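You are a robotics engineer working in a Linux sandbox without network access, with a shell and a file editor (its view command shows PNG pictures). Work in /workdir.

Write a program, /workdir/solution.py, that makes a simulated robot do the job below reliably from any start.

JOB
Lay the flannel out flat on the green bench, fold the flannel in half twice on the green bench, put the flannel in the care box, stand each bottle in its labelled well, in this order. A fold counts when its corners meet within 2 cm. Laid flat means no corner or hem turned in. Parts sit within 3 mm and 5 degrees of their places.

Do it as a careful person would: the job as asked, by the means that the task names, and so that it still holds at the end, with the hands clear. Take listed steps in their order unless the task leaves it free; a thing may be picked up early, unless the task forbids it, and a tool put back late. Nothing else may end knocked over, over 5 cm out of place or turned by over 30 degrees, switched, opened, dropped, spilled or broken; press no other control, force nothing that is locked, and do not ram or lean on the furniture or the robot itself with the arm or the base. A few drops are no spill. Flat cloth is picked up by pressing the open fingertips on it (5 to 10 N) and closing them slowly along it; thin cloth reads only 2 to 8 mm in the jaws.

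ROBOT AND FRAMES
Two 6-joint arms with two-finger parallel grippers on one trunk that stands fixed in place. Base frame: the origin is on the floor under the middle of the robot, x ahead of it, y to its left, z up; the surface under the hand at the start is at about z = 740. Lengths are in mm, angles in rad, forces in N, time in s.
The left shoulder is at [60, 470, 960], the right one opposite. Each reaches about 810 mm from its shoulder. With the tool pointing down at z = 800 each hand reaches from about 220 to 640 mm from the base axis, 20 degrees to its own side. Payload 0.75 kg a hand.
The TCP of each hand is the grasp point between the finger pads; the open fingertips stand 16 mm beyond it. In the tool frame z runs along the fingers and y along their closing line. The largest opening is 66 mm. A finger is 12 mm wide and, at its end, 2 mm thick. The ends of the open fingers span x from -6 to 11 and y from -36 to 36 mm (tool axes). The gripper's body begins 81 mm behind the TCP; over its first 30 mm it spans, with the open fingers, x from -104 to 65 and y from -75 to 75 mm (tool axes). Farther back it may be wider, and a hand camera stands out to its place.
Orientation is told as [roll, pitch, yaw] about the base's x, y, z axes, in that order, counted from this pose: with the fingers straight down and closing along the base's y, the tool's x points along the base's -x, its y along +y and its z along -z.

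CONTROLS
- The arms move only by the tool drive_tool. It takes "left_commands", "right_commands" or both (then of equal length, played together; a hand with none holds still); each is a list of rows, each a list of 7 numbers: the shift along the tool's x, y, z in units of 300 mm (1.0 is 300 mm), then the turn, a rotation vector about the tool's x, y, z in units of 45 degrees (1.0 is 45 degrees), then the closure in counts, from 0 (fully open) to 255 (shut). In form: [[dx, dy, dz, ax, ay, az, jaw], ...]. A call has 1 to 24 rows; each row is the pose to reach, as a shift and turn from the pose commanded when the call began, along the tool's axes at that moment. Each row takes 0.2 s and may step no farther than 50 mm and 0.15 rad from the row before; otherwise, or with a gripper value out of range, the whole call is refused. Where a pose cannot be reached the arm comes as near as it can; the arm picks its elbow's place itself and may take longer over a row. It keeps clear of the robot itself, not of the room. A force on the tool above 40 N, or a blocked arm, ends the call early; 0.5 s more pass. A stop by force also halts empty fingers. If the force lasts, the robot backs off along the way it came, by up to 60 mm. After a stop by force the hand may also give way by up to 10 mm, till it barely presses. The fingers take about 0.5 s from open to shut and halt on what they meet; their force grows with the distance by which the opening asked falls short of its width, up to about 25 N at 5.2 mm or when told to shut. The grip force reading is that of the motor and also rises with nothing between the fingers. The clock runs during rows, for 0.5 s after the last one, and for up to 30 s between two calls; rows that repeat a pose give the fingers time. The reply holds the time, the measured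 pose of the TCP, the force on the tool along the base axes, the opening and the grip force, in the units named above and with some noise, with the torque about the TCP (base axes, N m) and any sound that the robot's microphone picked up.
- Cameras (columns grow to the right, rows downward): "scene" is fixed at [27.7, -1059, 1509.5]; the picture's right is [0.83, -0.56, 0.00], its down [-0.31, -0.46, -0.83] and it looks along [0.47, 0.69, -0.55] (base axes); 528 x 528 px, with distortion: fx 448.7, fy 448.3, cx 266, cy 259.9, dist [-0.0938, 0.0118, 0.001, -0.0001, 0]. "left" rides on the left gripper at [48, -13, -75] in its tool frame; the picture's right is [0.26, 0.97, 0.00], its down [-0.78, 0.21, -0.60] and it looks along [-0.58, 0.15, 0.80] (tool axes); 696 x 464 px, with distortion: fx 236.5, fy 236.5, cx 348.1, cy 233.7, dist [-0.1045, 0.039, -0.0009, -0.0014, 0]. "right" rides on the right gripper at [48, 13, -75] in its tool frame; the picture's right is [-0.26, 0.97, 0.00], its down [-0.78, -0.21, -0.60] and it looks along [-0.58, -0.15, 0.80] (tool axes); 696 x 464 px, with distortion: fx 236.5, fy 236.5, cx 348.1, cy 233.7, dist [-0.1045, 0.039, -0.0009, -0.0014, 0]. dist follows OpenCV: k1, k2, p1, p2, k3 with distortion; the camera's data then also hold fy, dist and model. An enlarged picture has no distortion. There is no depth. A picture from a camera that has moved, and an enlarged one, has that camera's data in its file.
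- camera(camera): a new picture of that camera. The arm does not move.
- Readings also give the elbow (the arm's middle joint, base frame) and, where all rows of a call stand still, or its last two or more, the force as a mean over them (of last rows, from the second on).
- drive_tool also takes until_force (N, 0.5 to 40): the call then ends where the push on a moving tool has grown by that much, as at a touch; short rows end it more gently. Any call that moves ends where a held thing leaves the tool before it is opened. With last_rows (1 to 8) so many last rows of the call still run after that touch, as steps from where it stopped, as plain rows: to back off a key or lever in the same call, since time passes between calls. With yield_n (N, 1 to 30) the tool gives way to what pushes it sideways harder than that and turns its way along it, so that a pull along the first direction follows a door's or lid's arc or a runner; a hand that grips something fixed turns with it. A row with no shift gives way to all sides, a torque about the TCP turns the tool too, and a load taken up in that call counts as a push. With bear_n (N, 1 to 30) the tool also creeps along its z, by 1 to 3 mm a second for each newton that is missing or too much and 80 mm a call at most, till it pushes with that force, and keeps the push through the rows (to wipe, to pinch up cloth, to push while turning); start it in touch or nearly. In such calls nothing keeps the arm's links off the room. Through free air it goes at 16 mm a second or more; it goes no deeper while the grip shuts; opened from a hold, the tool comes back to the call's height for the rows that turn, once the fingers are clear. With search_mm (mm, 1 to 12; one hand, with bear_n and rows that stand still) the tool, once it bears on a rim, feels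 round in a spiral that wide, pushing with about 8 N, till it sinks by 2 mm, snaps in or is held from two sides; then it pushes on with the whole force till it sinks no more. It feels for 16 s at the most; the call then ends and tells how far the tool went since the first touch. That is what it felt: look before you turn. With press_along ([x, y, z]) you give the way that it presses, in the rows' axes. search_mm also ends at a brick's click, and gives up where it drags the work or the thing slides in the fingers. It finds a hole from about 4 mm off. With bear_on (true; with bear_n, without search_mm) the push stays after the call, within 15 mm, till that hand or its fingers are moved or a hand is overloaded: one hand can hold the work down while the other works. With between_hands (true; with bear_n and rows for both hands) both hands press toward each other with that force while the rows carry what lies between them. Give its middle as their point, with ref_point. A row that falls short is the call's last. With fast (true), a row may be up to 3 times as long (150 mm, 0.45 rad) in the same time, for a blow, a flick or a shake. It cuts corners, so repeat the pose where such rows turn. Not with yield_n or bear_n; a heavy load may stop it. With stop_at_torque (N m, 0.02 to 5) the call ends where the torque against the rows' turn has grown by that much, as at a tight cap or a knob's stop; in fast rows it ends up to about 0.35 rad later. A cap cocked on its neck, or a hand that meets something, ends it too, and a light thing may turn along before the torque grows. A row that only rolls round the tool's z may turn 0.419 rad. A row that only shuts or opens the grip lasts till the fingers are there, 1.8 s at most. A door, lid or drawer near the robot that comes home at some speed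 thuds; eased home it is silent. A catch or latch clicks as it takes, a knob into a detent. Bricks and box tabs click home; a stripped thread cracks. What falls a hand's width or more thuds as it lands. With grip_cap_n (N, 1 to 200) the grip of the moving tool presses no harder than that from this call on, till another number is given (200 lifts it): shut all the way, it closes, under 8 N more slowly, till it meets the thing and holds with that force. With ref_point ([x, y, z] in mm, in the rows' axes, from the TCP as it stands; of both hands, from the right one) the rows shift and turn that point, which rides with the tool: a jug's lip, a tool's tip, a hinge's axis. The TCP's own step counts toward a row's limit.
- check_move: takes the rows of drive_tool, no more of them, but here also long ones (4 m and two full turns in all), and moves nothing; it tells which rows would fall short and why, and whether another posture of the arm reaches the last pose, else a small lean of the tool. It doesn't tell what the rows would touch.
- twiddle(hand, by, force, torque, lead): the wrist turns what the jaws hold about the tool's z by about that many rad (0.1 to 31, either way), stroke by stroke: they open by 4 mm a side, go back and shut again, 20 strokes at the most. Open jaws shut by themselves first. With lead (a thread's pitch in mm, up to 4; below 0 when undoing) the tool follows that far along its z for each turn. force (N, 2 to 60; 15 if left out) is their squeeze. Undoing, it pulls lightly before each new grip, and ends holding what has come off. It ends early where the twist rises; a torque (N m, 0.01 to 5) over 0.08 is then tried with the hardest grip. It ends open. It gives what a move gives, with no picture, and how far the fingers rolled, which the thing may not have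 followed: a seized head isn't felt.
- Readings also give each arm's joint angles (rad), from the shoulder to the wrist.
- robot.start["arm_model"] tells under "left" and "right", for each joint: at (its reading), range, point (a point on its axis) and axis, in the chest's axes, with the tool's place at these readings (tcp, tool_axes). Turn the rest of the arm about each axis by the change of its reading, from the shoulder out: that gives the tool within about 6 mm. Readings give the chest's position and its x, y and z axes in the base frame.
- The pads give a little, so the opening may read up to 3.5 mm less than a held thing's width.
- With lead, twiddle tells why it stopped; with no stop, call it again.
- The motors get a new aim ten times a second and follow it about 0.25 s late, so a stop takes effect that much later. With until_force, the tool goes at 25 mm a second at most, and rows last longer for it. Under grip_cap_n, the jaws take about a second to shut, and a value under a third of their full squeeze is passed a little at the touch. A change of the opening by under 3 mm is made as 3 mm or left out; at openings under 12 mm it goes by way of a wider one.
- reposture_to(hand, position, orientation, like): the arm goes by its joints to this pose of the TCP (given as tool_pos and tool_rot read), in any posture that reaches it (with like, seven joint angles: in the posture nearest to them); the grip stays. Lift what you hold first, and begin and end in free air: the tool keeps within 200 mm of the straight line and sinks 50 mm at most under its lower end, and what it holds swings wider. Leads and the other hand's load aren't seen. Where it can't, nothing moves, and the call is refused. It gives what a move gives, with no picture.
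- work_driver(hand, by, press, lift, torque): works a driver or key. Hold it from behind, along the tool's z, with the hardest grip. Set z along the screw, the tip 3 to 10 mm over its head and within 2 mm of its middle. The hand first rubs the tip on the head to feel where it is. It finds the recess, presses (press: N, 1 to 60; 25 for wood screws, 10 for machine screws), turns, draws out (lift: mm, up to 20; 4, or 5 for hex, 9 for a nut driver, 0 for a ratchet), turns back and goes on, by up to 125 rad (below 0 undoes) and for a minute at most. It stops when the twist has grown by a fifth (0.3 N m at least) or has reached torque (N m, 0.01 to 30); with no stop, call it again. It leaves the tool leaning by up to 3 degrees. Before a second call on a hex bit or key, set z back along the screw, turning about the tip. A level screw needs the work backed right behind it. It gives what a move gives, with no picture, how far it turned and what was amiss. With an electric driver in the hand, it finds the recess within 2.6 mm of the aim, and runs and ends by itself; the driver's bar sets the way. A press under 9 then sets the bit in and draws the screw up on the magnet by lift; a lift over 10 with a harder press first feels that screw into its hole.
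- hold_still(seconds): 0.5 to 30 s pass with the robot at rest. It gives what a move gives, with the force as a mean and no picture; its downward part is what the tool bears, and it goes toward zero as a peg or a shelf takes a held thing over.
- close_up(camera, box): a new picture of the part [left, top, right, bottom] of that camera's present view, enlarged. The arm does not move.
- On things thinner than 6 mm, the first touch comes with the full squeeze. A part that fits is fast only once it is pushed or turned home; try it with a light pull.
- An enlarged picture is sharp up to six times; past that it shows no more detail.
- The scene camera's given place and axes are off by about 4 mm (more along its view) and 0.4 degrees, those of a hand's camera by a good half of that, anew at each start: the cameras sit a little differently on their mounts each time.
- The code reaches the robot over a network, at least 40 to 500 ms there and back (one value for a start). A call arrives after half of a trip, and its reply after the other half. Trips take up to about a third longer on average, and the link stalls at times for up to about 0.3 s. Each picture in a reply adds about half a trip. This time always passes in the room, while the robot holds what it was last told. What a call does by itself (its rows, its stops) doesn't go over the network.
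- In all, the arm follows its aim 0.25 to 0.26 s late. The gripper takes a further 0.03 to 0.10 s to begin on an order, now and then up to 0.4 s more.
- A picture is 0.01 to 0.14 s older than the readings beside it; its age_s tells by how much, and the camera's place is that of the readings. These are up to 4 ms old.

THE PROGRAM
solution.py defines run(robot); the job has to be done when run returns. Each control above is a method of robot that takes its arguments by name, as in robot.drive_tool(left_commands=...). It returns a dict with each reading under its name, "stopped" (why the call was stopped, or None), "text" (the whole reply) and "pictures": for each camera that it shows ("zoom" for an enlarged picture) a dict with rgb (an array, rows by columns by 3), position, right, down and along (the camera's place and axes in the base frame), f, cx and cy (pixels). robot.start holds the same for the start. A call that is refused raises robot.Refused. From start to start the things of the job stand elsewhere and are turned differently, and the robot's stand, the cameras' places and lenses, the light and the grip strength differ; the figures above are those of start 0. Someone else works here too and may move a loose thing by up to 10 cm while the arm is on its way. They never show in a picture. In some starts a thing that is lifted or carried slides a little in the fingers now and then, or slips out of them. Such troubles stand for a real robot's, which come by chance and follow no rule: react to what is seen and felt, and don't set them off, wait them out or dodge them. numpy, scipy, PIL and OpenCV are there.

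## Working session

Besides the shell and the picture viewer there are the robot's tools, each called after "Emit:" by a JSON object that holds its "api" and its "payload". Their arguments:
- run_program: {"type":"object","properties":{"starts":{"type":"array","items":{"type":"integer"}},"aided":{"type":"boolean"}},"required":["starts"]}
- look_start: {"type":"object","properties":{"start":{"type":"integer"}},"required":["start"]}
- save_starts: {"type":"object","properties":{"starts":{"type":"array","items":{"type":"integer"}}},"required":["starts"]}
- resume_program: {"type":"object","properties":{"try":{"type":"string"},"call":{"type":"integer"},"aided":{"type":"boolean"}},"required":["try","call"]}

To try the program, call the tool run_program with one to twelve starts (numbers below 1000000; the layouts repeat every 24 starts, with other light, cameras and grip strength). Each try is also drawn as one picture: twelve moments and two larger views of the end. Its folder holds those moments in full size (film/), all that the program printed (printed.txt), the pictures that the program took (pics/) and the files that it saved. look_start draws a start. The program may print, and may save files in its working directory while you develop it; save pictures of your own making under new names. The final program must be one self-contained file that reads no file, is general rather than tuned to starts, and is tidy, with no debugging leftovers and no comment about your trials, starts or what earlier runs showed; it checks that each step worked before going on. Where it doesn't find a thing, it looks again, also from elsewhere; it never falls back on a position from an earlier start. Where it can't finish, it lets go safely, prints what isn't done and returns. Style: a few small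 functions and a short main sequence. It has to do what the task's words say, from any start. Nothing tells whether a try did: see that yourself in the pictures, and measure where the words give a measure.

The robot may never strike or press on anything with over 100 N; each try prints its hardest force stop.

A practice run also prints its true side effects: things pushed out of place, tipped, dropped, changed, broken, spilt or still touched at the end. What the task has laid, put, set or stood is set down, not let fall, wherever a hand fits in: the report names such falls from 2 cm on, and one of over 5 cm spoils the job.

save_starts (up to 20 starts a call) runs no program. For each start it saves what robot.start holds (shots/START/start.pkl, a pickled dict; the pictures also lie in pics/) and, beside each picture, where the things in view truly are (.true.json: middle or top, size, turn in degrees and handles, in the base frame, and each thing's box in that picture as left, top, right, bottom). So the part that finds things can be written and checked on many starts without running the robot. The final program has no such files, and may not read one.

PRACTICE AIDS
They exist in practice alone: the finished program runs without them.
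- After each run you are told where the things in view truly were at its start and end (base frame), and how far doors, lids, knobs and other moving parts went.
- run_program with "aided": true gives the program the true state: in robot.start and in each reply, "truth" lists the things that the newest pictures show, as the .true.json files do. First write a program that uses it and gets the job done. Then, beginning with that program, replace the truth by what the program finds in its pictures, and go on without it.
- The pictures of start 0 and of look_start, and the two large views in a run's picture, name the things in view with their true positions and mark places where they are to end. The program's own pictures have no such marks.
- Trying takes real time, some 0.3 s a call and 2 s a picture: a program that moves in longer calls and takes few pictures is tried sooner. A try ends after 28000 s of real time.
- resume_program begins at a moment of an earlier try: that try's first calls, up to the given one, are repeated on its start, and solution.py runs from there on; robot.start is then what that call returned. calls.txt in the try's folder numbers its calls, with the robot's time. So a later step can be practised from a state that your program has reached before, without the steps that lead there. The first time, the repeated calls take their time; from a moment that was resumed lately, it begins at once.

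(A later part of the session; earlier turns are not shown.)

```bash
cd /workdir && cat src/cloth.py
```

```text
# ---------------------------------------------------------------- seeing the flannel

class Sheet:
    """The flannel's shape on the bench, or in the box, as several views show it together."""
    CELL = 1.5

    def __init__(self, rig, views, earlier=None, height=1, boxed=False):
        self.views, self.points = views, grid(rig.bench, BENCH_HALF - 3, self.CELL, height)
        self.room = off_box(rig.box, self.points)
        pictures = [view.from_above(self.points) for view in views]
        green = np.any([is_green(rgb) for rgb in pictures], 0)
        shown = np.any([is_orange(rgb, view.gain) for rgb, view in zip(pictures, views)], 0)
        orange = (shown if earlier is None else shown | earlier.mask) & ~green & (self.room < 30 if boxed else self.room > 14)
        orange = cv2.morphologyEx(orange.astype(np.uint8), cv2.MORPH_CLOSE, np.ones((3, 3)))
        orange = cv2.morphologyEx(orange, cv2.MORPH_OPEN, np.ones((3, 3)))
        contours = cv2.findContours(orange, cv2.RETR_EXTERNAL, cv2.CHAIN_APPROX_NONE)[0]
        contour = max(contours, key=cv2.contourArea, default=np.zeros((1, 1, 2), int))
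        filled = cv2.drawContours(np.zeros_like(orange), [contour], 0, 1, -1)
        self.mask, self.body = filled > 0, self.points[cv2.morphologyEx(filled, cv2.MORPH_OPEN, np.ones((11, 11))) > 0]
        if len(self.body) * self.CELL ** 2 < 2500:
            raise Trouble("the flannel is not to be seen")
        self.area = self.mask.sum() * self.CELL ** 2
        self.inside = self.points[self.mask]
        self.raised = self.points[shown & ~self.mask]  # what stands above the bench shows beside its own place
        self.middle = self.inside.mean(0)
        cells = contour[:, 0, 1], contour[:, 0, 0]
        self.outline = self.points[cells]
        self.clear = cv2.dilate(green.astype(np.uint8), np.ones((9, 9)))[cells] > 0

    def angles(self, cells):
        """The inner angle at each point of the outline, between the points so many cells to either side."""
        before, after = (np.roll(self.outline, k, 0) - self.outline for k in (cells, -cells))
        return np.arctan2(np.cross(after, before)[:, 2], (before * after).sum(1)) % math.tau

    def bulk(self, point):
        """How much the cloth near a point stands up from the bench (0 to 1)."""
        return (norm(self.raised - point) < 40).sum() * self.CELL ** 2 / (math.pi * 40 ** 2)

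    def tips(self):
        """Points that stand out: for each its place, the way out and how much it looks like a corner (0 to 1)."""
        angles = np.array([self.angles(cells) for cells in (10, 20, 32)])
        sharp = angles[1]
        peaks = (sharp < 2.5) & np.all([sharp <= np.roll(sharp, k) for k in range(-14, 15)], 0)
        outward = unit(2 * self.outline - np.roll(self.outline, 20, 0) - np.roll(self.outline, -20, 0))
        square = np.exp(-(((angles - 1.64) / 0.33) ** 2).mean(0)) * self.clear
        return [(self.outline[k], outward[k], square[k] * (0.5 + 0.5 * math.exp(-self.bulk(self.outline[k]) / 0.08)))
                for k in np.flatnonzero(peaks & self.clear)]

    def same_tip(self, point, outward):
        """The tip that another look showed at about this place."""
        near = self.outline[norm(self.outline - point) < 45]
        if len(near) == 0:
            raise Trouble("the flannel is no longer where it was")
        return near[(near @ outward).argmax()]

    def grip_near(self, point, yaw, gap, margin):
        """The place nearest to a point at which both open fingertips stand on the cloth, clear of the box."""
        depth = cv2.distanceTransform(self.mask.astype(np.uint8), cv2.DIST_L2, 5) * self.CELL
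        places = self.inside[norm(self.inside - point) < 90]
        ends = [a * toward(yaw) + b * toward(yaw + math.pi / 2) for a in (-5, 5) for b in (-gap / 2, 0, gap / 2)]
        cells = np.round((places[:, None] + ends - self.points[0, 0])[..., :2] / self.CELL).astype(int)
        cells = np.clip(cells, 0, np.array(depth.shape) - 1)
        short = np.maximum(margin - depth[cells[..., 0], cells[..., 1]], 0).sum(1)
        cramped = np.maximum(32 - self.room[cells[..., 0], cells[..., 1]], 0).max(1)
        return places[(norm(places - point) + 4 * short + 3 * cramped).argmin()]

    def corners(self):
        """Where the four straight sides of the outline meet: near right, far right, far left, near left."""
        corners = np.c_[cv2.boxPoints(cv2.minAreaRect(self.body[:, :2].astype(np.float32))), [TOP] * 4]
        corners = np.array(sorted(corners, key=lambda corner: bearing(corner - self.middle)))
        for window in (25, 12, 8):
            lines = []
            for a, b in zip(corners, np.roll(corners, -1, 0)):
                along = (self.outline - a) @ unit(b - a) / norm(b - a)
                off = (self.outline - a) @ np.cross(UP, unit(b - a))
                side = self.outline[(along > 0.08) & (along < 0.92) & (np.abs(off) < window)]
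                side = side if len(side) >= 10 else np.array([a, b])
                lines.append(cv2.fitLine(side[:, :2].astype(np.float32), cv2.DIST_HUBER, 0, 0.01, 0.01).ravel())
            corners = np.array([at_height(p[2:] + p[:2] * np.linalg.lstsq(np.c_[p[:2], -q[:2]], q[2:] - p[2:])[0][0], 0)
                                for p, q in zip(lines[-1:] + lines, lines)])
        return corners

    def ends(self):
        """The cloth's outermost points toward those corners."""
        return self.outline[(self.outline @ unit(self.corners() - self.middle).T).argmax(0)]

    def missing(self, corners):
        """How far each of these corners lies from the cloth."""
        return norm(self.outline[:, None] - corners).min(0)


def sides(corners):
    return norm(np.roll(corners, -1, 0) - corners)


def lane(rig, half=CLOTH / 2):
    """The y along which the flannel, reaching so far to either side, is worked: between the arms and clear of the box."""
    return max(0.0, on_box(rig.box, BOX_CORNERS)[:, 1].max() + 40 + max(half, CLOTH / 2))


def near_edge(rig):
    return rig.bench[0] - BENCH_HALF[0]


def watching(hand, point):
    """A pose well above the bench from which the hand's camera sees around this point."""
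    way = (point - SHOULDER[hand]) * [1, 1, 0]
    reach = np.clip(norm(way) - 290, 240, 330)
    tilt = np.clip(math.atan2(norm(way) - reach, 330) - 0.25, -0.1, 0.65)
    return at_height(SHOULDER[hand] + reach * unit(way), 330), facing(bearing(way), tilt)


def views_of(rig, point, hands=HANDS):
    """Pictures of a place by the scene camera and by these empty hands."""
    rise(rig, hands)
    for hand in hands:
        rig.unwind(hand)
        rig.gap[hand] = OPEN
    rig.move({hand: [watching(hand, point)] for hand in hands})
    return [rig.look(hand) for hand in hands] + [rig.look_at(point, 330)]


def survey(rig, point):
    """The flannel, looked for at this place first and then all over the bench."""
    for place in (point, at_height(rig.bench + [-150, 300], 0), at_height(rig.bench - [150, 200], 0)):
        views = views_of(rig, place)
        try:
            sheet = Sheet(rig, views)
        except Trouble:
            continue
        return sheet if norm(sheet.middle - place) < 130 else Sheet(rig, views_of(rig, sheet.middle))
    raise Trouble("the flannel is not to be seen")


# ---------------------------------------------------------------- handling the flannel

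def rise(rig, hands, height=130):
    low = {hand: rig.pose(hand) for hand in hands if rig.tip(hand)[2] < TOP + height - 20}
    if low:
        rig.move({hand: [leaned(hand, tip + (TOP + height - tip[2]) * unit(UP - 0.5 * axes[:, 2]), axes)]
                  for hand, (tip, axes) in low.items()})


def holds(rig, hand):
    return rig.gap[hand] == 0 and 0.6 < rig.opening(hand) < 15


def pinch(rig, poses, gap, follow=STILL):
    """Presses the open fingertips on the cloth and closes them along it, the hands following one finger."""
    stand(rig, poses, gap)
    gaps = [gap] * 10 + [*np.linspace(gap, 0, 12)] + [0.0] * 2
    if rig.bear({hand: [(follow * (gap - g) / 2, STILL, g) for g in gaps] for hand in poses}, 6):
        rig.drive({hand: [(STILL, STILL, 0.0)] * 3 for hand in poses}, may_stop=True)
    return all(holds(rig, hand) for hand in poses)


def release(rig, hands, gap=30.0):
    rig.drive({hand: [(STILL, STILL, g) for g in np.linspace(4, gap, 5)] for hand in hands}, may_stop=True)


def let_go(rig, hands):
    release(rig, hands)
    rise(rig, hands)


def iron(rig, ways):
    """Presses the shut fingertips on the cloth and opens them, the hands following the finger that goes this way."""
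    gaps = [0.0] * 10 + [*np.linspace(4, 60, 14)]
    lines = {hand: level(rig.pose(hand)[1][:, 1]) for hand in ways}
    rig.bear({hand: [(lines[hand] * (lines[hand] @ way) * gap / 2, STILL, gap) for gap in gaps]
              for hand, way in ways.items()}, 4)
    if min(rig.opening(hand) for hand in ways) < 25:
        release(rig, ways)
    rise(rig, ways)


def take(rig, sheet, hand, point, outward, inset, axes):
    """Pinches the cloth by one of its tips, or this far off it, after a close look."""
    for gap, margin in ((38, 4), (52, 7)):
        rig.gap[hand] = OPEN
        rig.move({hand: [(at_height(point + inset - 25 * outward, 0) + 120 * unit(UP - axes[:, 2]), axes)]})
        sheet = Sheet(rig, [rig.look(hand)], sheet)
        point = sheet.same_tip(point, outward)
        yaw = bearing(np.cross(axes[:, 1], UP))
        place = sheet.grip_near(point + inset, yaw, gap, margin)
        axes = min((facing(yaw, tilt_of(axes) + more) for more in np.arange(0, 0.3, 0.03)),
                   key=lambda option: overreach(hand, place, option))
        if pinch(rig, {hand: (place, axes)}, gap, 0.8 * axes[:, 1] * (unit(place - point) @ axes[:, 1])):
            return
        let_go(rig, [hand])
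    raise Trouble("the fingers do not get hold of the flannel")


def pinch_poses(hand, point, yaw):
    """Ways to stand both fingertips on the bench at a point, each with how poor it is; yaw is the one wished for."""
    options = []
    for twist in (0, 0.4, -0.4, 0.8, -0.8, 1.2, -1.2, 1.57, -1.57):
        tilts = [tilt for tilt in np.arange(0, 0.85, 0.05) if reaches(hand, at_height(point, -5), facing(yaw + twist, tilt))]
        if abs(yaw + twist - bearing(point - SHOULDER[hand])) < 2.0:
            for tilt in {*tilts[:1], *[tilt for tilt in tilts if tilt > 0.44][:1]}:
                pose = point, facing(yaw + twist, tilt)
                options.append((14 * abs(twist) + 15 * tilt + 100 * max(tilt - 0.6, 0), balls(hand, *pose), pose[1]))
    return options


def grips(hand, point, outward, yaw, inset=STILL):
    """The like for pinching a tip, each with what take() needs."""
    return [(cost, cover, (point, outward, inset, axes))
            for cost, cover, axes in pinch_poses(hand, point + inset - 25 * outward, yaw)]


def best_grips(lefts, rights):
    """The least poor of these ways for both hands, and how poor it is."""
    best = np.inf, None
    for a in sorted(lefts, key=lambda way: way[0]):
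        for b in rights:
            if a[0] + b[0] < best[0] and (room := room_between(a[1], b[1])) > 20:
                best = min(best, (a[0] + b[0] + 2 * max(45 - room, 0), {"left": a[2], "right": b[2]}),
                           key=lambda option: option[0])
    return best


def choose_pair(sheet, laid):
    """Two tips, most likely neighbouring corners and not the two that were just laid, with the way to take each."""
    best, tips = (-2.0, None), sheet.tips()
    for left in tips:
        for right in tips:
            apart, yaw = norm(left[0] - right[0]), bearing(np.cross(left[0] - right[0], UP))
            if 170 < apart < (350 if sheet.area > 55000 else 450) and abs(yaw) < 1.9:
                cost, pair = best_grips(grips("left", *left[:2], yaw), grips("right", *right[:2], yaw))
                score = 1.5 * (left[2] + right[2]) - abs(apart - CLOTH) / 90 - (cost + 10 * abs(yaw)) / 70
                score -= 1.5 * (len(laid) > 0 and norm(laid - [left[0], right[0]]).max() < 60)
                best = max(best, (score, pair), key=lambda option: option[0])
    return best[1]


def hem_pair(sheet, far, inset):
    """The ways to take the near or the far hem, this far from its corners."""
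    corners = sheet.corners()[[2, 1] if far else [3, 0]]
    along, ways = unit(corners[0] - corners[1]), []
    for hand, corner in zip(HANDS, corners):
        outward, shift = unit(corner - sheet.middle), -SIDE[hand] * inset * along
        tip = sheet.same_tip(corner, outward)
        ways.append(grips(hand, tip, outward, bearing(np.cross(along, UP)), shift + corner - tip if inset else STILL))
    return best_grips(*ways)[1]


def trail(rig, hand):
    """Lets the flannel hang from one hand and draws it out on the bench toward the other arm."""
    end = vec(max(410, near_edge(rig) + 140), -SIDE[hand] * 45, 0)
    way = SIDE[hand] * LEFT * (1 if hand == "left" else 0.4)
    tip = rig.tip(hand)
    track = [at_height((tip + end + 200 * way) / 2, max(tip[2] - TOP, 200)), at_height(end + 420 * way, 410)]
    rig.move({hand: [reaching(hand, point) for point in track]}, 32, ease=5)
    track = [at_height(end + along * way, height) for along, height in ((370, 360), (190, 180), (0, 18))]
    rig.move({hand: [reaching(hand, point) for point in track]}, 32, ease=5)
    iron(rig, {hand: STILL})


def take_one(rig, sheet, hands, merit):
    """Takes the tip of the greatest merit with one of these hands and returns that hand."""
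    options = [(merit(*tip) - cost + 30 * (hand == "left"), hand, grip) for tip in sheet.tips() for hand in hands
               for cost, _, grip in grips(hand, *tip[:2], bearing(tip[0] - SHOULDER[hand]))]
    if not options:
        raise Trouble("the flannel is out of reach")
    _, hand, grip = max(options, key=lambda option: option[0])
    take(rig, sheet, hand, *grip)
    return hand


def fetch(rig, sheet, stuck):
    """With one hand, draws the flannel to where both reach it or, if it is there, trails it out by its likeliest corner."""
    shift = vec(max(400, near_edge(rig) + 120), 110, sheet.middle[2]) - sheet.middle
    if stuck or norm(shift) < 60 or sheet.area > 45000:
        return trail(rig, take_one(rig, sheet, HANDS, lambda tip, _, square: 30 * square + 0.3 * norm(tip - sheet.middle)))
    hand = take_one(rig, sheet, HANDS, lambda tip, *_: (tip - sheet.middle) @ unit(shift))
    start = rig.tip(hand)
    end = start + shift + 20 * unit(shift)
    rig.move({hand: [reaching(hand, at_height(*place)) for place in ((start, 26), (end, 26), (end, 18))]}, 20, ease=5)
    iron(rig, {hand: 0.6 * unit(shift)})


def draw_near(rig, sheet):
    """Slides the flannel under the right hand's fingertips till that hand reaches its far corner; returns its shape."""
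    corner = sheet.outline[(sheet.outline @ vec(1, -0.7, 0)).argmax()]
    excess = norm((corner - SHOULDER["right"])[:2]) - 620
    if excess < 25:
        return sheet
    stand(rig, {"right": reaching("right", sheet.grip_near(corner + vec(-1.3 * excess - 40, 25, 0), 0, 10, 15))}, 0.0)
    rig.bear({"right": [(-1.3 * excess * share * AHEAD, STILL, 0.0) for share in [0] * 9 + [*np.linspace(0, 1, 15)]]}, 4)
    return survey(rig, sheet.middle)


def span(rig):
    return norm(rig.tip("left") - rig.tip("right"))


def holding(middle, half, twists, lean=0.3):
    """Poses with the hands to either side of middle, each twisted as it took the cloth, and room between them."""
    yaw = bearing(np.cross(half, UP))
    while True:
        poses = {hand: leaned(hand, middle + SIDE[hand] * half,
                              turn(-SIDE[hand] * lean * toward(yaw)) @ facing(yaw + twists[hand])) for hand in HANDS}
        lean += 0.1
        if room_between(*(balls(hand, *poses[hand]) for hand in HANDS)) > 30 or lean > 0.9:
            return poses


def squared(poses):
    """The like poses in which each hand's two fingertips are level, if the arms have room for them."""
    level_poses = {}
    for hand, (tip, axes) in poses.items():
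        options = pinch_poses(hand, tip, bearing(np.cross(axes[:, 1], UP)))
        level_poses[hand] = tip, min(options, key=lambda option: option[0])[2] if options else axes
    return level_poses if room_between(*(balls(hand, *level_poses[hand]) for hand in HANDS)) > 15 else poses


def carry(rig, stations, step=30.0):
    rig.move({hand: [poses[hand] for poses in stations] for hand in HANDS}, step, ease=5)


def stretch(rig, poses):
    """Moves the hands apart till the cloth between them holds them back."""
    for step in range(18):
        before = span(rig)
        rig.move({hand: [(rig.tip(hand) + SIDE[hand] * 7 * LEFT, poses[hand][1])] for hand in HANDS})
        if step > 1 and span(rig) - before < 10.5:
            break


def lay(rig, sheet, turn_over):
    """Lifts the flannel between the hands, pulls it taut and draws it out on the bench; returns where they let go."""
    left, right = rig.tip("left"), rig.tip("right")
    middle, half = (left + right) / 2, (left - right) * [0.5, 0.5, 0]
    ahead = level(np.cross(half, UP))
    twists = {hand: turn_between(facing(bearing(ahead)), facing(bearing(-rig.pose(hand)[1][:, 0])))[2] for hand in HANDS}
    high, width = vec(470, lane(rig), TOP + 335), norm(half) - 13
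    carry(rig, [holding(at_height(middle, 60), half, twists, 0.1),
                holding(at_height((middle + high) / 2, 240), width * level(level(half) + LEFT), twists),
                holding(high, width * LEFT, twists)])
    stretch(rig, holding(high, width * LEFT, twists))
    half, near = (span(rig) / 2 - 2) * LEFT, max(NEAR, near_edge(rig) + 25)
    outward = span(rig) > CLOTH or ((middle - sheet.middle) @ ahead > 0) != turn_over
    start, end = (230, 605) if outward else (near + 375, near)

    def station(share, height, lean=0.3):
        return holding(vec(start + share * (end - start), lane(rig, half[1] + 5), TOP + height), half, twists, lean)

    carry(rig, [station(0, 320)], 25)
    carry(rig, [station(0.2, 275), station(0.62, 125, 0.2), station(0.88, 50, 0.1), squared(station(1, 20, 0))], 28)
    laid = np.array([rig.tip(hand) for hand in HANDS])
    if turn_over:
        let_go(rig, HANDS)
    else:
        iron(rig, {hand: 0.6 * SIDE[hand] * LEFT for hand in HANDS})
    return laid


def put_down(rig):
    """After a mishap: brings whatever the hands still hold down to the bench and lets go."""
    for _ in range(3):
        holders = [hand for hand in HANDS if holds(rig, hand)]
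        try:
            if len(holders) == 1 and rig.tip(holders[0])[2] > TOP + 100:
                rig.grip({*HANDS} - {*holders}, OPEN)
                park(rig, {*HANDS} - {*holders})
                trail(rig, holders[0])
            elif holders:
                shift = AHEAD * (near_edge(rig) + 170 - rig.tip(holders[0])[0]) * (rig.tip(holders[0])[2] > TOP + 100)
                rig.move({hand: [leaned(hand, tip, rig.pose(hand)[1])
                                 for tip in (rig.tip(hand) + shift, at_height(rig.tip(hand) + shift, 25))]
                          for hand in holders}, 30)
            return let_go(rig, HANDS)
        except Trouble:
            continue


def stand(rig, poses, gap, height=13):
    """Brings the fingertips to just above these points of the bench."""
    rig.gap.update({hand: gap for hand in poses})
    low = {hand: (at_height(point, height + 11 * math.sin(tilt_of(axes))) - 2 * level(point - SHOULDER[hand]), axes)
           for hand, (point, axes) in poses.items()}  # pressing spreads an arm a little
    rig.move({hand: [(tip + 60 * UP, axes), (tip + 8 * UP, axes)] for hand, (tip, axes) in low.items()})
    rig.settle(low, 2.0, 0.015)


def sweep(rig, corner, way):
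    """Pins the cloth with one fingertip while the other, held a little higher, strokes a corner outward."""
    options = [(cost + 100 * abs(axes[:, 0] @ way), hand, axes) for hand in HANDS for side in (-1, 1)
               for cost, _, axes in pinch_poses(hand, corner - 30 * way, bearing(side * np.cross(UP, way)))]
    if options:
        _, hand, axes = min(options, key=lambda option: option[0])
        heel = 8 * math.sin(tilt_of(axes)) * level(axes[:, 2])
        stand(rig, {hand: (corner - 64 * way + heel, turn(0.05 * np.cross(way, UP)) @ axes)}, 0.0)
        gaps = [0.0] * 9 + [*np.linspace(4, OPEN, 13)] + [OPEN] * 2
        rig.bear({hand: [(way * gap / 2, STILL, gap) for gap in gaps]}, 4)
        rise(rig, [hand])
        rig.move({hand: [watching(hand, corner)]})


def stroke_poses(hand, end, way):
    """Ways to slide the fingertips along the bench to a point, as pinch_poses() gives them."""
    start = end - STROKE * way
    farthest = max(start, end - 12 * way, key=lambda point: norm(point - SHOULDER[hand]))
    return [(cost, balls(hand, start, axes), (start, axes))
            for cost, _, axes in pinch_poses(hand, farthest, bearing(farthest - SHOULDER[hand]))]


def tug(rig, sheet, side):
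    """Both hands press on the cloth along one of its sides, as near to it as they reach, and slide apart to its ends."""
    corners = sheet.corners()[[side, side - 3]]
    inward = np.cross(UP, level(corners[1] - corners[0]))
    for inset in range(14, 120, 12):
        for left, right in (corners + inset * inward, corners[::-1] + inset * inward):
            way = level(left - right)
            if poses := best_grips(stroke_poses("left", left, way), stroke_poses("right", right, -way))[1]:
                stand(rig, poses, 0.0, 15)
                rig.bear({hand: [(STILL, STILL, 0.0)] * 12 for hand in HANDS}, 3)
                rig.bear({hand: [(SIDE[hand] * along * way, STILL, 0.0) for along in np.linspace(2, STROKE + 6, 18)]
                          for hand in HANDS}, 3)
                return rise(rig, HANDS)


def flaws(sheet):
    """The numbers of the corners that are turned in or stand up."""
    corners = sheet.corners()
    bulks = np.array([sheet.bulk(point) for point in corners])
    return {*np.flatnonzero((sheet.missing(corners) > 12.5) | (bulks > 0.12))}


def is_spread(sheet, leeway):
    """Whether the flannel has its full length and width."""
    return (np.sort(sides(sheet.corners())) > vec(293, 293, 312, 312) - leeway).all() and sheet.area > 92500 - 350 * leeway


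def shake_out(rig, sheet, pair, turn_over=False):
    """Lays the flannel by this pair of grips and returns where the hands let go."""
    for hand in HANDS:
        take(rig, sheet, hand, *pair[hand])
    return lay(rig, sheet, turn_over)


def smooth(rig, sheet, bad):
    """Strokes these corners outward."""
    corners = sheet.corners()
    for k in bad:
        sweep(rig, corners[k], unit(unit(corners[k] - corners[[k - 1, k - 3]]).sum(0)))


def turn_out(rig, sheet, pair, far):
    """Turns the flannel over by the near or the far hem, strokes out the other hem's corners and lays it by those."""
    laid = shake_out(rig, sheet, pair, turn_over=True)
    sheet = survey(rig, vec(450, lane(rig), TOP))
    if sheet.area < 68000:
        return laid
    if bad := flaws(sheet) & HEMS[far]:
        smooth(rig, sheet, bad)
        sheet = survey(rig, sheet.middle)
    pair = hem_pair(sheet, far, 0)
    return shake_out(rig, sheet, pair) if pair else laid


def lay_again(rig, sheet, holds_far, thorough):
    """Lays a nearly flat flannel anew by its better or less tried hem, if need be by way of its other face."""
    bad = flaws(sheet)
    far = min(HEMS, key=lambda far: len(bad & HEMS[far]) + 0.6 * holds_far[-2:].count(far) + 0.1 * (holds_far[-1:] == [far]))
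    sheet = draw_near(rig, sheet) if far else sheet
    if thorough and bad and (pair := hem_pair(sheet, far, 40)):
        return turn_out(rig, sheet, pair, far)
    if pair := hem_pair(sheet, far, 0) or hem_pair(sheet, not far, 0) or choose_pair(sheet, []):
        return shake_out(rig, sheet, pair)
    raise Trouble("the flannel is out of reach")


def flatten(rig):
    """Shakes the flannel out and smooths it till it lies flat, and returns its shape."""
    place, areas, laid, holds_far, relays, swept = vec(450, lane(rig) + 120, TOP), [], [], [], 0, False
    for _ in range(ROUNDS):
        sheet = survey(rig, place)
        place, bad = vec(450, lane(rig), TOP), flaws(sheet)
        if is_spread(sheet, 10 + min(relays, 5)) and not bad:
            return sheet
        swept = bad and not swept and is_spread(sheet, 16)
        areas.append(sheet.area)
        stuck = len(areas) > 3 and max(areas[-3:]) < 1.05 * areas[-4]
        try:
            if swept:
                smooth(rig, sheet, bad)
                continue
            if sheet.area > 80000 and sheet.missing(sheet.corners()).max() < 45:
                areas, relays = [], relays + 1
                laid = lay_again(rig, sheet, holds_far, relays % 3 == 0)
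            else:
                sheet = draw_near(rig, sheet) if sheet.area > 58000 and holds_far[-1:] == [False] else sheet
                if stuck or not (pair := choose_pair(sheet, laid)):
                    areas, laid, holds_far = [], [], []
                    fetch(rig, sheet, stuck)
                    continue
                laid = shake_out(rig, sheet, pair)
            holds_far.append(laid[0, 0] > 450)
        except Trouble:
            put_down(rig)
    raise Trouble("the flannel does not come to lie flat")
```

```bash
cd /workdir && cat src/fold.py src/main.py
```

```text
# ---------------------------------------------------------------- folding the flannel and putting it away

def edgewise(lean, nod=0.3, yaw=0.0):
    """Tool axes with one finger above the other: the fingers lean by lean toward the left and by nod ahead."""
    return turn(UP * yaw) @ turn(AHEAD * lean) @ facing(0, nod)


def upward(axes):
    """The way from the lower fingertip to the upper one."""
    return axes[:, 1] * np.sign(axes[2, 1])


def by_lower(point, height, axes, gap):
    """The pose that has the lower fingertip at this height above a point."""
    return at_height(point, height) + gap / 2 * upward(axes), axes


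def clamp(rig, hand, least, share=0.3):
    """Shuts the fingers on layers at least this thick, the hand sinking by a share of their travel."""
    gap, way = rig.gap[hand], upward(rig.pose(hand)[1])
    rig.drive({hand: [(-share * (gap - g) * way, STILL, g) for g in [*np.linspace(gap, 0, 12), 0.0, 0.0]]}, may_stop=True)
    if rig.opening(hand) < least:
        raise Trouble("the fingers have missed a layer of the flannel")


def side_grip(sheet, close, hand):
    """The pose for pinching this hand's side hem halfway between its ends, placed by a close look."""
    corners, hem = close.corners(), slice(2, 4) if hand == "left" else slice(2)
    inward = SIDE[hand] * level(corners[:2].mean(0) - corners[2:].mean(0))
    ahead = SIDE[hand] * np.cross(UP, inward)
    shift = (sheet.ends() - sheet.corners())[hem].mean(0) @ ahead + 1.5
    return corners[hem].mean(0) + shift * ahead + 14 * inward, facing(bearing(inward), 0.5)


def first_fold(rig, sheet, length):
    """Lifts the flannel by the middles of its side hems and lays it down doubled; the hands keep hold of the fold."""
    rough = {hand: side_grip(sheet, sheet, hand) for hand in HANDS}
    rig.move({hand: [(at_height(point, 130) + SIDE[hand] * 50 * LEFT, axes)] for hand, (point, axes) in rough.items()})
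    poses = {hand: side_grip(sheet, Sheet(rig, [rig.look(hand)], sheet), hand) for hand in HANDS}
    if max(norm(poses[hand][0] - rough[hand][0]) for hand in HANDS) > 16:
        raise Trouble("the flannel is no longer where it was")
    if not pinch(rig, poses, 44):
        raise Trouble("the fingers do not get hold of the side hems")
    across = poses["left"][0] - poses["right"][0]
    middle, half, hang = (rig.tip("left") + rig.tip("right")) / 2, norm(across) / 2 + 1.5, length / 2 - 19
    end = vec(max(325, near_edge(rig) + 35), max(lane(rig), 30), 0)

    def station(point, height, lean=0.0, way=LEFT):
        return {hand: leaned(hand, at_height(point + SIDE[hand] * half * way, height),
                             turn(-lean * LEFT) @ facing(bearing(-SIDE[hand] * way), 0.5)) for hand in HANDS}

    carry(rig, [station(middle, 40, 0, level(across)), station(middle, hang + 50, 0, level(across)),
                station(end + 215 * AHEAD, hang + 45, 0.3)], 22)
    rig.settle(station(end + 215 * AHEAD, hang + 20, 0.3), 2, 0.1)
    rig.play([station(end + x * AHEAD, hang + z, 0.3) for x, z in ((145, 6), (60, -45), (45, -60), (45, -60))], fast=True)
    carry(rig, [station(end, 22)], 18)


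def take_end(rig):
    """The right hand holds the fold up, while the left one slides from it along the strip's end and takes both layers."""
    end = at_height(rig.tip("left"), 0)
    release(rig, ["right"], 36)
    rise(rig, ["right"], 90)

    def pinching(x, y, height):
        return end + vec(x, y, height), facing(-math.pi / 2, 0.7)

    def astride(x, y, height):
        return leaned("right", end + vec(x, y, height), facing(math.pi / 2, 0.7))

    def at_hem(x, y, height, swing=0.8, lean=-1.1):
        return end + vec(x, y, height), turn(swing * LEFT) @ edgewise(lean, 0.4)

    rig.gap["right"] = 50
    rig.move({"left": [pinching(8, -4, 55)]}, 12)
    rig.move({"right": [astride(6, -100, 110)]})
    rig.move({"right": [astride(6, -50, 44)], "left": [pinching(8, -4, 55)]}, 15)
    rig.settle({"right": astride(6, -50, 44), "left": pinching(8, -4, 55)}, 3, 0.05)
    clamp(rig, "right", 1.0, 0.0)
    release(rig, ["left"], 36)
    rig.move({"left": [pinching(8, 56, 105)]}, 20)
    rig.gap["left"] = OPEN
    rig.move({"left": [at_hem(20, 100, 75)]})
    rig.move({"right": [astride(20, -50, 70)], "left": [at_hem(20, 60, 55)]}, 12)
    rig.settle({"right": astride(20, -50, 70), "left": at_hem(20, 50, 55)}, 3, 0.05)
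    rig.move({"left": [at_hem(20, -18, 55)]}, 12)
    rig.move({"left": [at_hem(45, -22, 44, 0.6), at_hem(ALONG, -23, 43, 0.35)]}, 10, may_stop=True)
    clamp(rig, "left", 1.0)
    rig.move({"left": [at_hem(ALONG - 2, -15, 32, 0, -0.95)], "right": [astride(-4, -50, 34)]}, 10)
    release(rig, ["right"], 36)
    rig.move({"right": [astride(-4, -90, 100)]})


def second_fold(rig, width):
    """Draws the strip out straight and turns the end that the left hand holds over onto the other end."""
    start = vec(rig.tip("left")[0] + 8, 335, TOP)
    rig.move({"right": [watching("right", start - 200 * LEFT)]})
    rig.move({"left": [(start + 32 * UP, edgewise(-0.9))]}, 20, ease=5)
    corners = Sheet(rig, views_of(rig, start - 170 * LEFT, ["right"])).corners()
    way, start = level(corners[:2].mean(0) - corners[2:].mean(0)), rig.tip("left")
    travel = 2 * (corners[:2].mean(0) - start) @ way - width - 10

    def pose(along, height, lean):
        return leaned("left", at_height(start + along * way, height), edgewise(lean, yaw=bearing(way) + math.pi / 2))

    rig.move({"left": [pose(14, 58, -0.4), pose(47, 72, 0.15), pose(89, 68, 0.45), pose(124, 66, 0.5),
                       pose(travel - 70, 66, 0.5), pose(travel - 5, 45, 0.5)]}, 14, ease=3)
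    rig.settle({"left": pose(travel, 24, 0.5)}, 2, 0.1)
    release(rig, ["left"], 26)
    rig.move({"left": [pose(travel + 35, 45, 0.45), pose(travel + 35, 120, 0.4)]}, 12)


def from_overhead(rig, hand, point, boxed=False):
    """The folded flannel at about this place, as this hand's camera shows it between the open fingers."""
    rise(rig, HANDS)
    rig.gap[hand] = OPEN
    rig.move({hand: [(at_height(point - vec(40, SIDE[hand] * 43, 0), 300), facing(0))],
              OTHER[hand]: [parked(rig, OTHER[hand])]})
    whole = rig.look(hand)
    pixels = np.clip(whole.project(grid(point, 140, 280).reshape(-1, 3)), 0, whole.rgb.shape[1::-1])
    return Sheet(rig, [rig.look(hand, [*pixels.min(0), *pixels.max(0)])], height=9 if boxed else 5, boxed=boxed)


def unevenness(stack, size):
    """How much the stack is larger than a quarter of the flannel, lacks of its corners and shows of hems inside them."""
    corners = stack.corners()
    points = grid(stack.middle, 100, 1, 10)
    shade = np.log(cv2.GaussianBlur(stack.views[-1].from_above(points)[..., :2].sum(-1), (0, 0), 1) + 20)
    depth = np.min([(points - a) @ np.cross(UP, unit(b - a)) for a, b in zip(corners, np.roll(corners, -1, 0))], 0)
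    hems = (np.hypot(*np.gradient(shade))[depth > 24] > 0.045).sum()
    return vec((sides(corners) - np.tile(size, 2) / 2).max(), stack.missing(corners).max(), hems)


def check_folds(stack, size):
    if (unevenness(stack, size) > [14, 20, 150]).any():
        raise Trouble("the corners of the folded flannel do not meet")


def fold(rig, sheet, size):
    """Folds the flat flannel in half twice and returns the shape of the stack."""
    first_fold(rig, sheet, size[0])
    take_end(rig)
    second_fold(rig, size[1])
    stack = from_overhead(rig, "left", rig.tip("left") + 85 * LEFT)
    check_folds(stack, size)
    return stack


def press(rig, hand, point, axes):
    """Stands the open fingertips on the stack."""
    stand(rig, {hand: (point, axes)}, OPEN, 19)
    rig.bear({hand: [(STILL, STILL, OPEN)] * 10}, 4)


def turn_round(rig, stack):
    """Turns the stack on the bench, so that its last fold faces the box."""
    corners = stack.corners()
    yaw = bearing(stack.middle - SHOULDER["left"]) + math.pi / 2
    angle = math.pi + bearing(corners[1] + corners[2] - corners[0] - corners[3])
    press(rig, "left", corners.mean(0), facing(yaw))
    tip = rig.tip("left")
    for shares in np.arange(1, 33).reshape(2, 16) / 32:
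        rig.play([{"left": (tip + 40 * share * AHEAD, facing(yaw - angle * share))} for share in shares],
                 may_stop=True, bear_n=4, press_along=[0, 0, 1])
    rise(rig, ["left"])


def take_fold(rig, stack):
    """The left hand puckers the stack's fold into an arch, and the right one reaches under it and takes all layers."""
    corners = stack.corners()
    edge, inward = corners[:2].mean(0), np.cross(UP, level(corners[1] - corners[0]))
    yaw = bearing(inward) - math.pi / 2
    axes, rig.gap["right"] = edgewise(0.95, 0, yaw), 50
    rig.move({"right": [by_lower(edge - 60 * inward, 120, axes, 50), by_lower(edge - 25 * inward, 25, axes, 50)]})
    rig.settle({"right": by_lower(edge - 20 * inward, 8, axes, 50)})
    press(rig, "left", edge + 32 * inward, facing(bearing(-inward), 0.6))
    rig.bear({"left": [(STILL, STILL, gap) for gap in (62, 58, 54, 50, 46, 46, 46)]}, 5)
    rig.bear({"right": [(STILL, STILL, 50)] * 10}, 2)
    rig.bear({"right": [(along * inward, STILL, 50) for along in np.linspace(2, 42, 20)]}, 2)
    clamp(rig, "right", 2.5)
    rig.gap["left"] = OPEN
    rig.move({"left": [(at_height(edge + 120 * inward, 120), rig.pose("left")[1]), watching("left", on_box(rig.box, STILL))]})
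    rig.move({"right": [(at_height(rig.tip("right") - 30 * inward, 32), edgewise(0.78, 0, yaw))]}, 22, ease=3)


def put_in_box(rig):
    """Draws the stack that the right hand holds over the box's wall and lays it down inside."""
    def pose(y, height, lean):
        return leaned("right", on_box(rig.box, vec(0, y, height)), edgewise(lean, 0, rig.box[2]))

    rig.move({"right": [pose(200, 45, 0.75), pose(150, 64, 0.85)]}, 22, ease=5)
    rig.move({"right": [pose(70, 62, 0.95), pose(10, 55, 0.9), pose(-27, 45, 0.85), pose(-47, 24, 0.8)]}, 14, ease=5)
    release(rig, ["right"], 28)
    rig.move({"right": [pose(-84, 58, 0.8), pose(-94, 130, 0.4)]}, 12)


def take_out(rig):
    """Draws the flannel out of the box onto the bench, if it is in there."""
    try:
        stack = from_overhead(rig, "right", on_box(rig.box, STILL), boxed=True)
    except Trouble:
        return
    inner = stack.inside[off_box(rig.box, stack.inside) < -50]
    if len(inner) > 500 and pinch(rig, {"right": reaching("right", inner.mean(0))}, 44):
        rise(rig, ["right"], 260)
        trail(rig, "right")
    rise(rig, ["right"])


def put_away(rig):
    """Lays the flannel flat, folds it and puts it in the box; after a mishap, it begins again."""
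    for attempt in range(ATTEMPTS):
        try:
            if attempt:
                find_box(rig)
                take_out(rig)
            clear_lane(rig)
            sheet = flatten(rig)
            size = sides(sheet.corners()).reshape(2, 2).mean(0)
            stack = fold(rig, sheet, size)
            turn_round(rig, stack)
            find_box(rig)
            take_fold(rig, from_overhead(rig, "left", stack.middle + 40 * AHEAD))
            put_in_box(rig)
            return check_folds(from_overhead(rig, "right", on_box(rig.box, STILL), boxed=True), size)
        except Trouble as trouble:
            reason = trouble
            put_down(rig)
    raise Trouble(f"the flannel does not lie neatly folded in the box ({reason})")


# ---------------------------------------------------------------- the job

def get_bearings(rig):
    """Finds the bench, the box and the arms' errors, with the hands elsewhere at each new look."""
    for choice in range(3):
        try:
            park(rig, choice=choice)
            find_bench(rig)
            for hand in HANDS:
                calibrate(rig, hand)
            return
        except Trouble as trouble:
            reason = trouble
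    raise Trouble(reason)


def run(robot):
    rig = Rig(robot)
    try:
        get_bearings(rig)
    except Trouble as trouble:
        return print("Nothing is done:", trouble)
    for step in (put_away, place_bottles, park):
        try:
            step(rig)
        except Trouble as trouble:
            print("Not done:", trouble)
```

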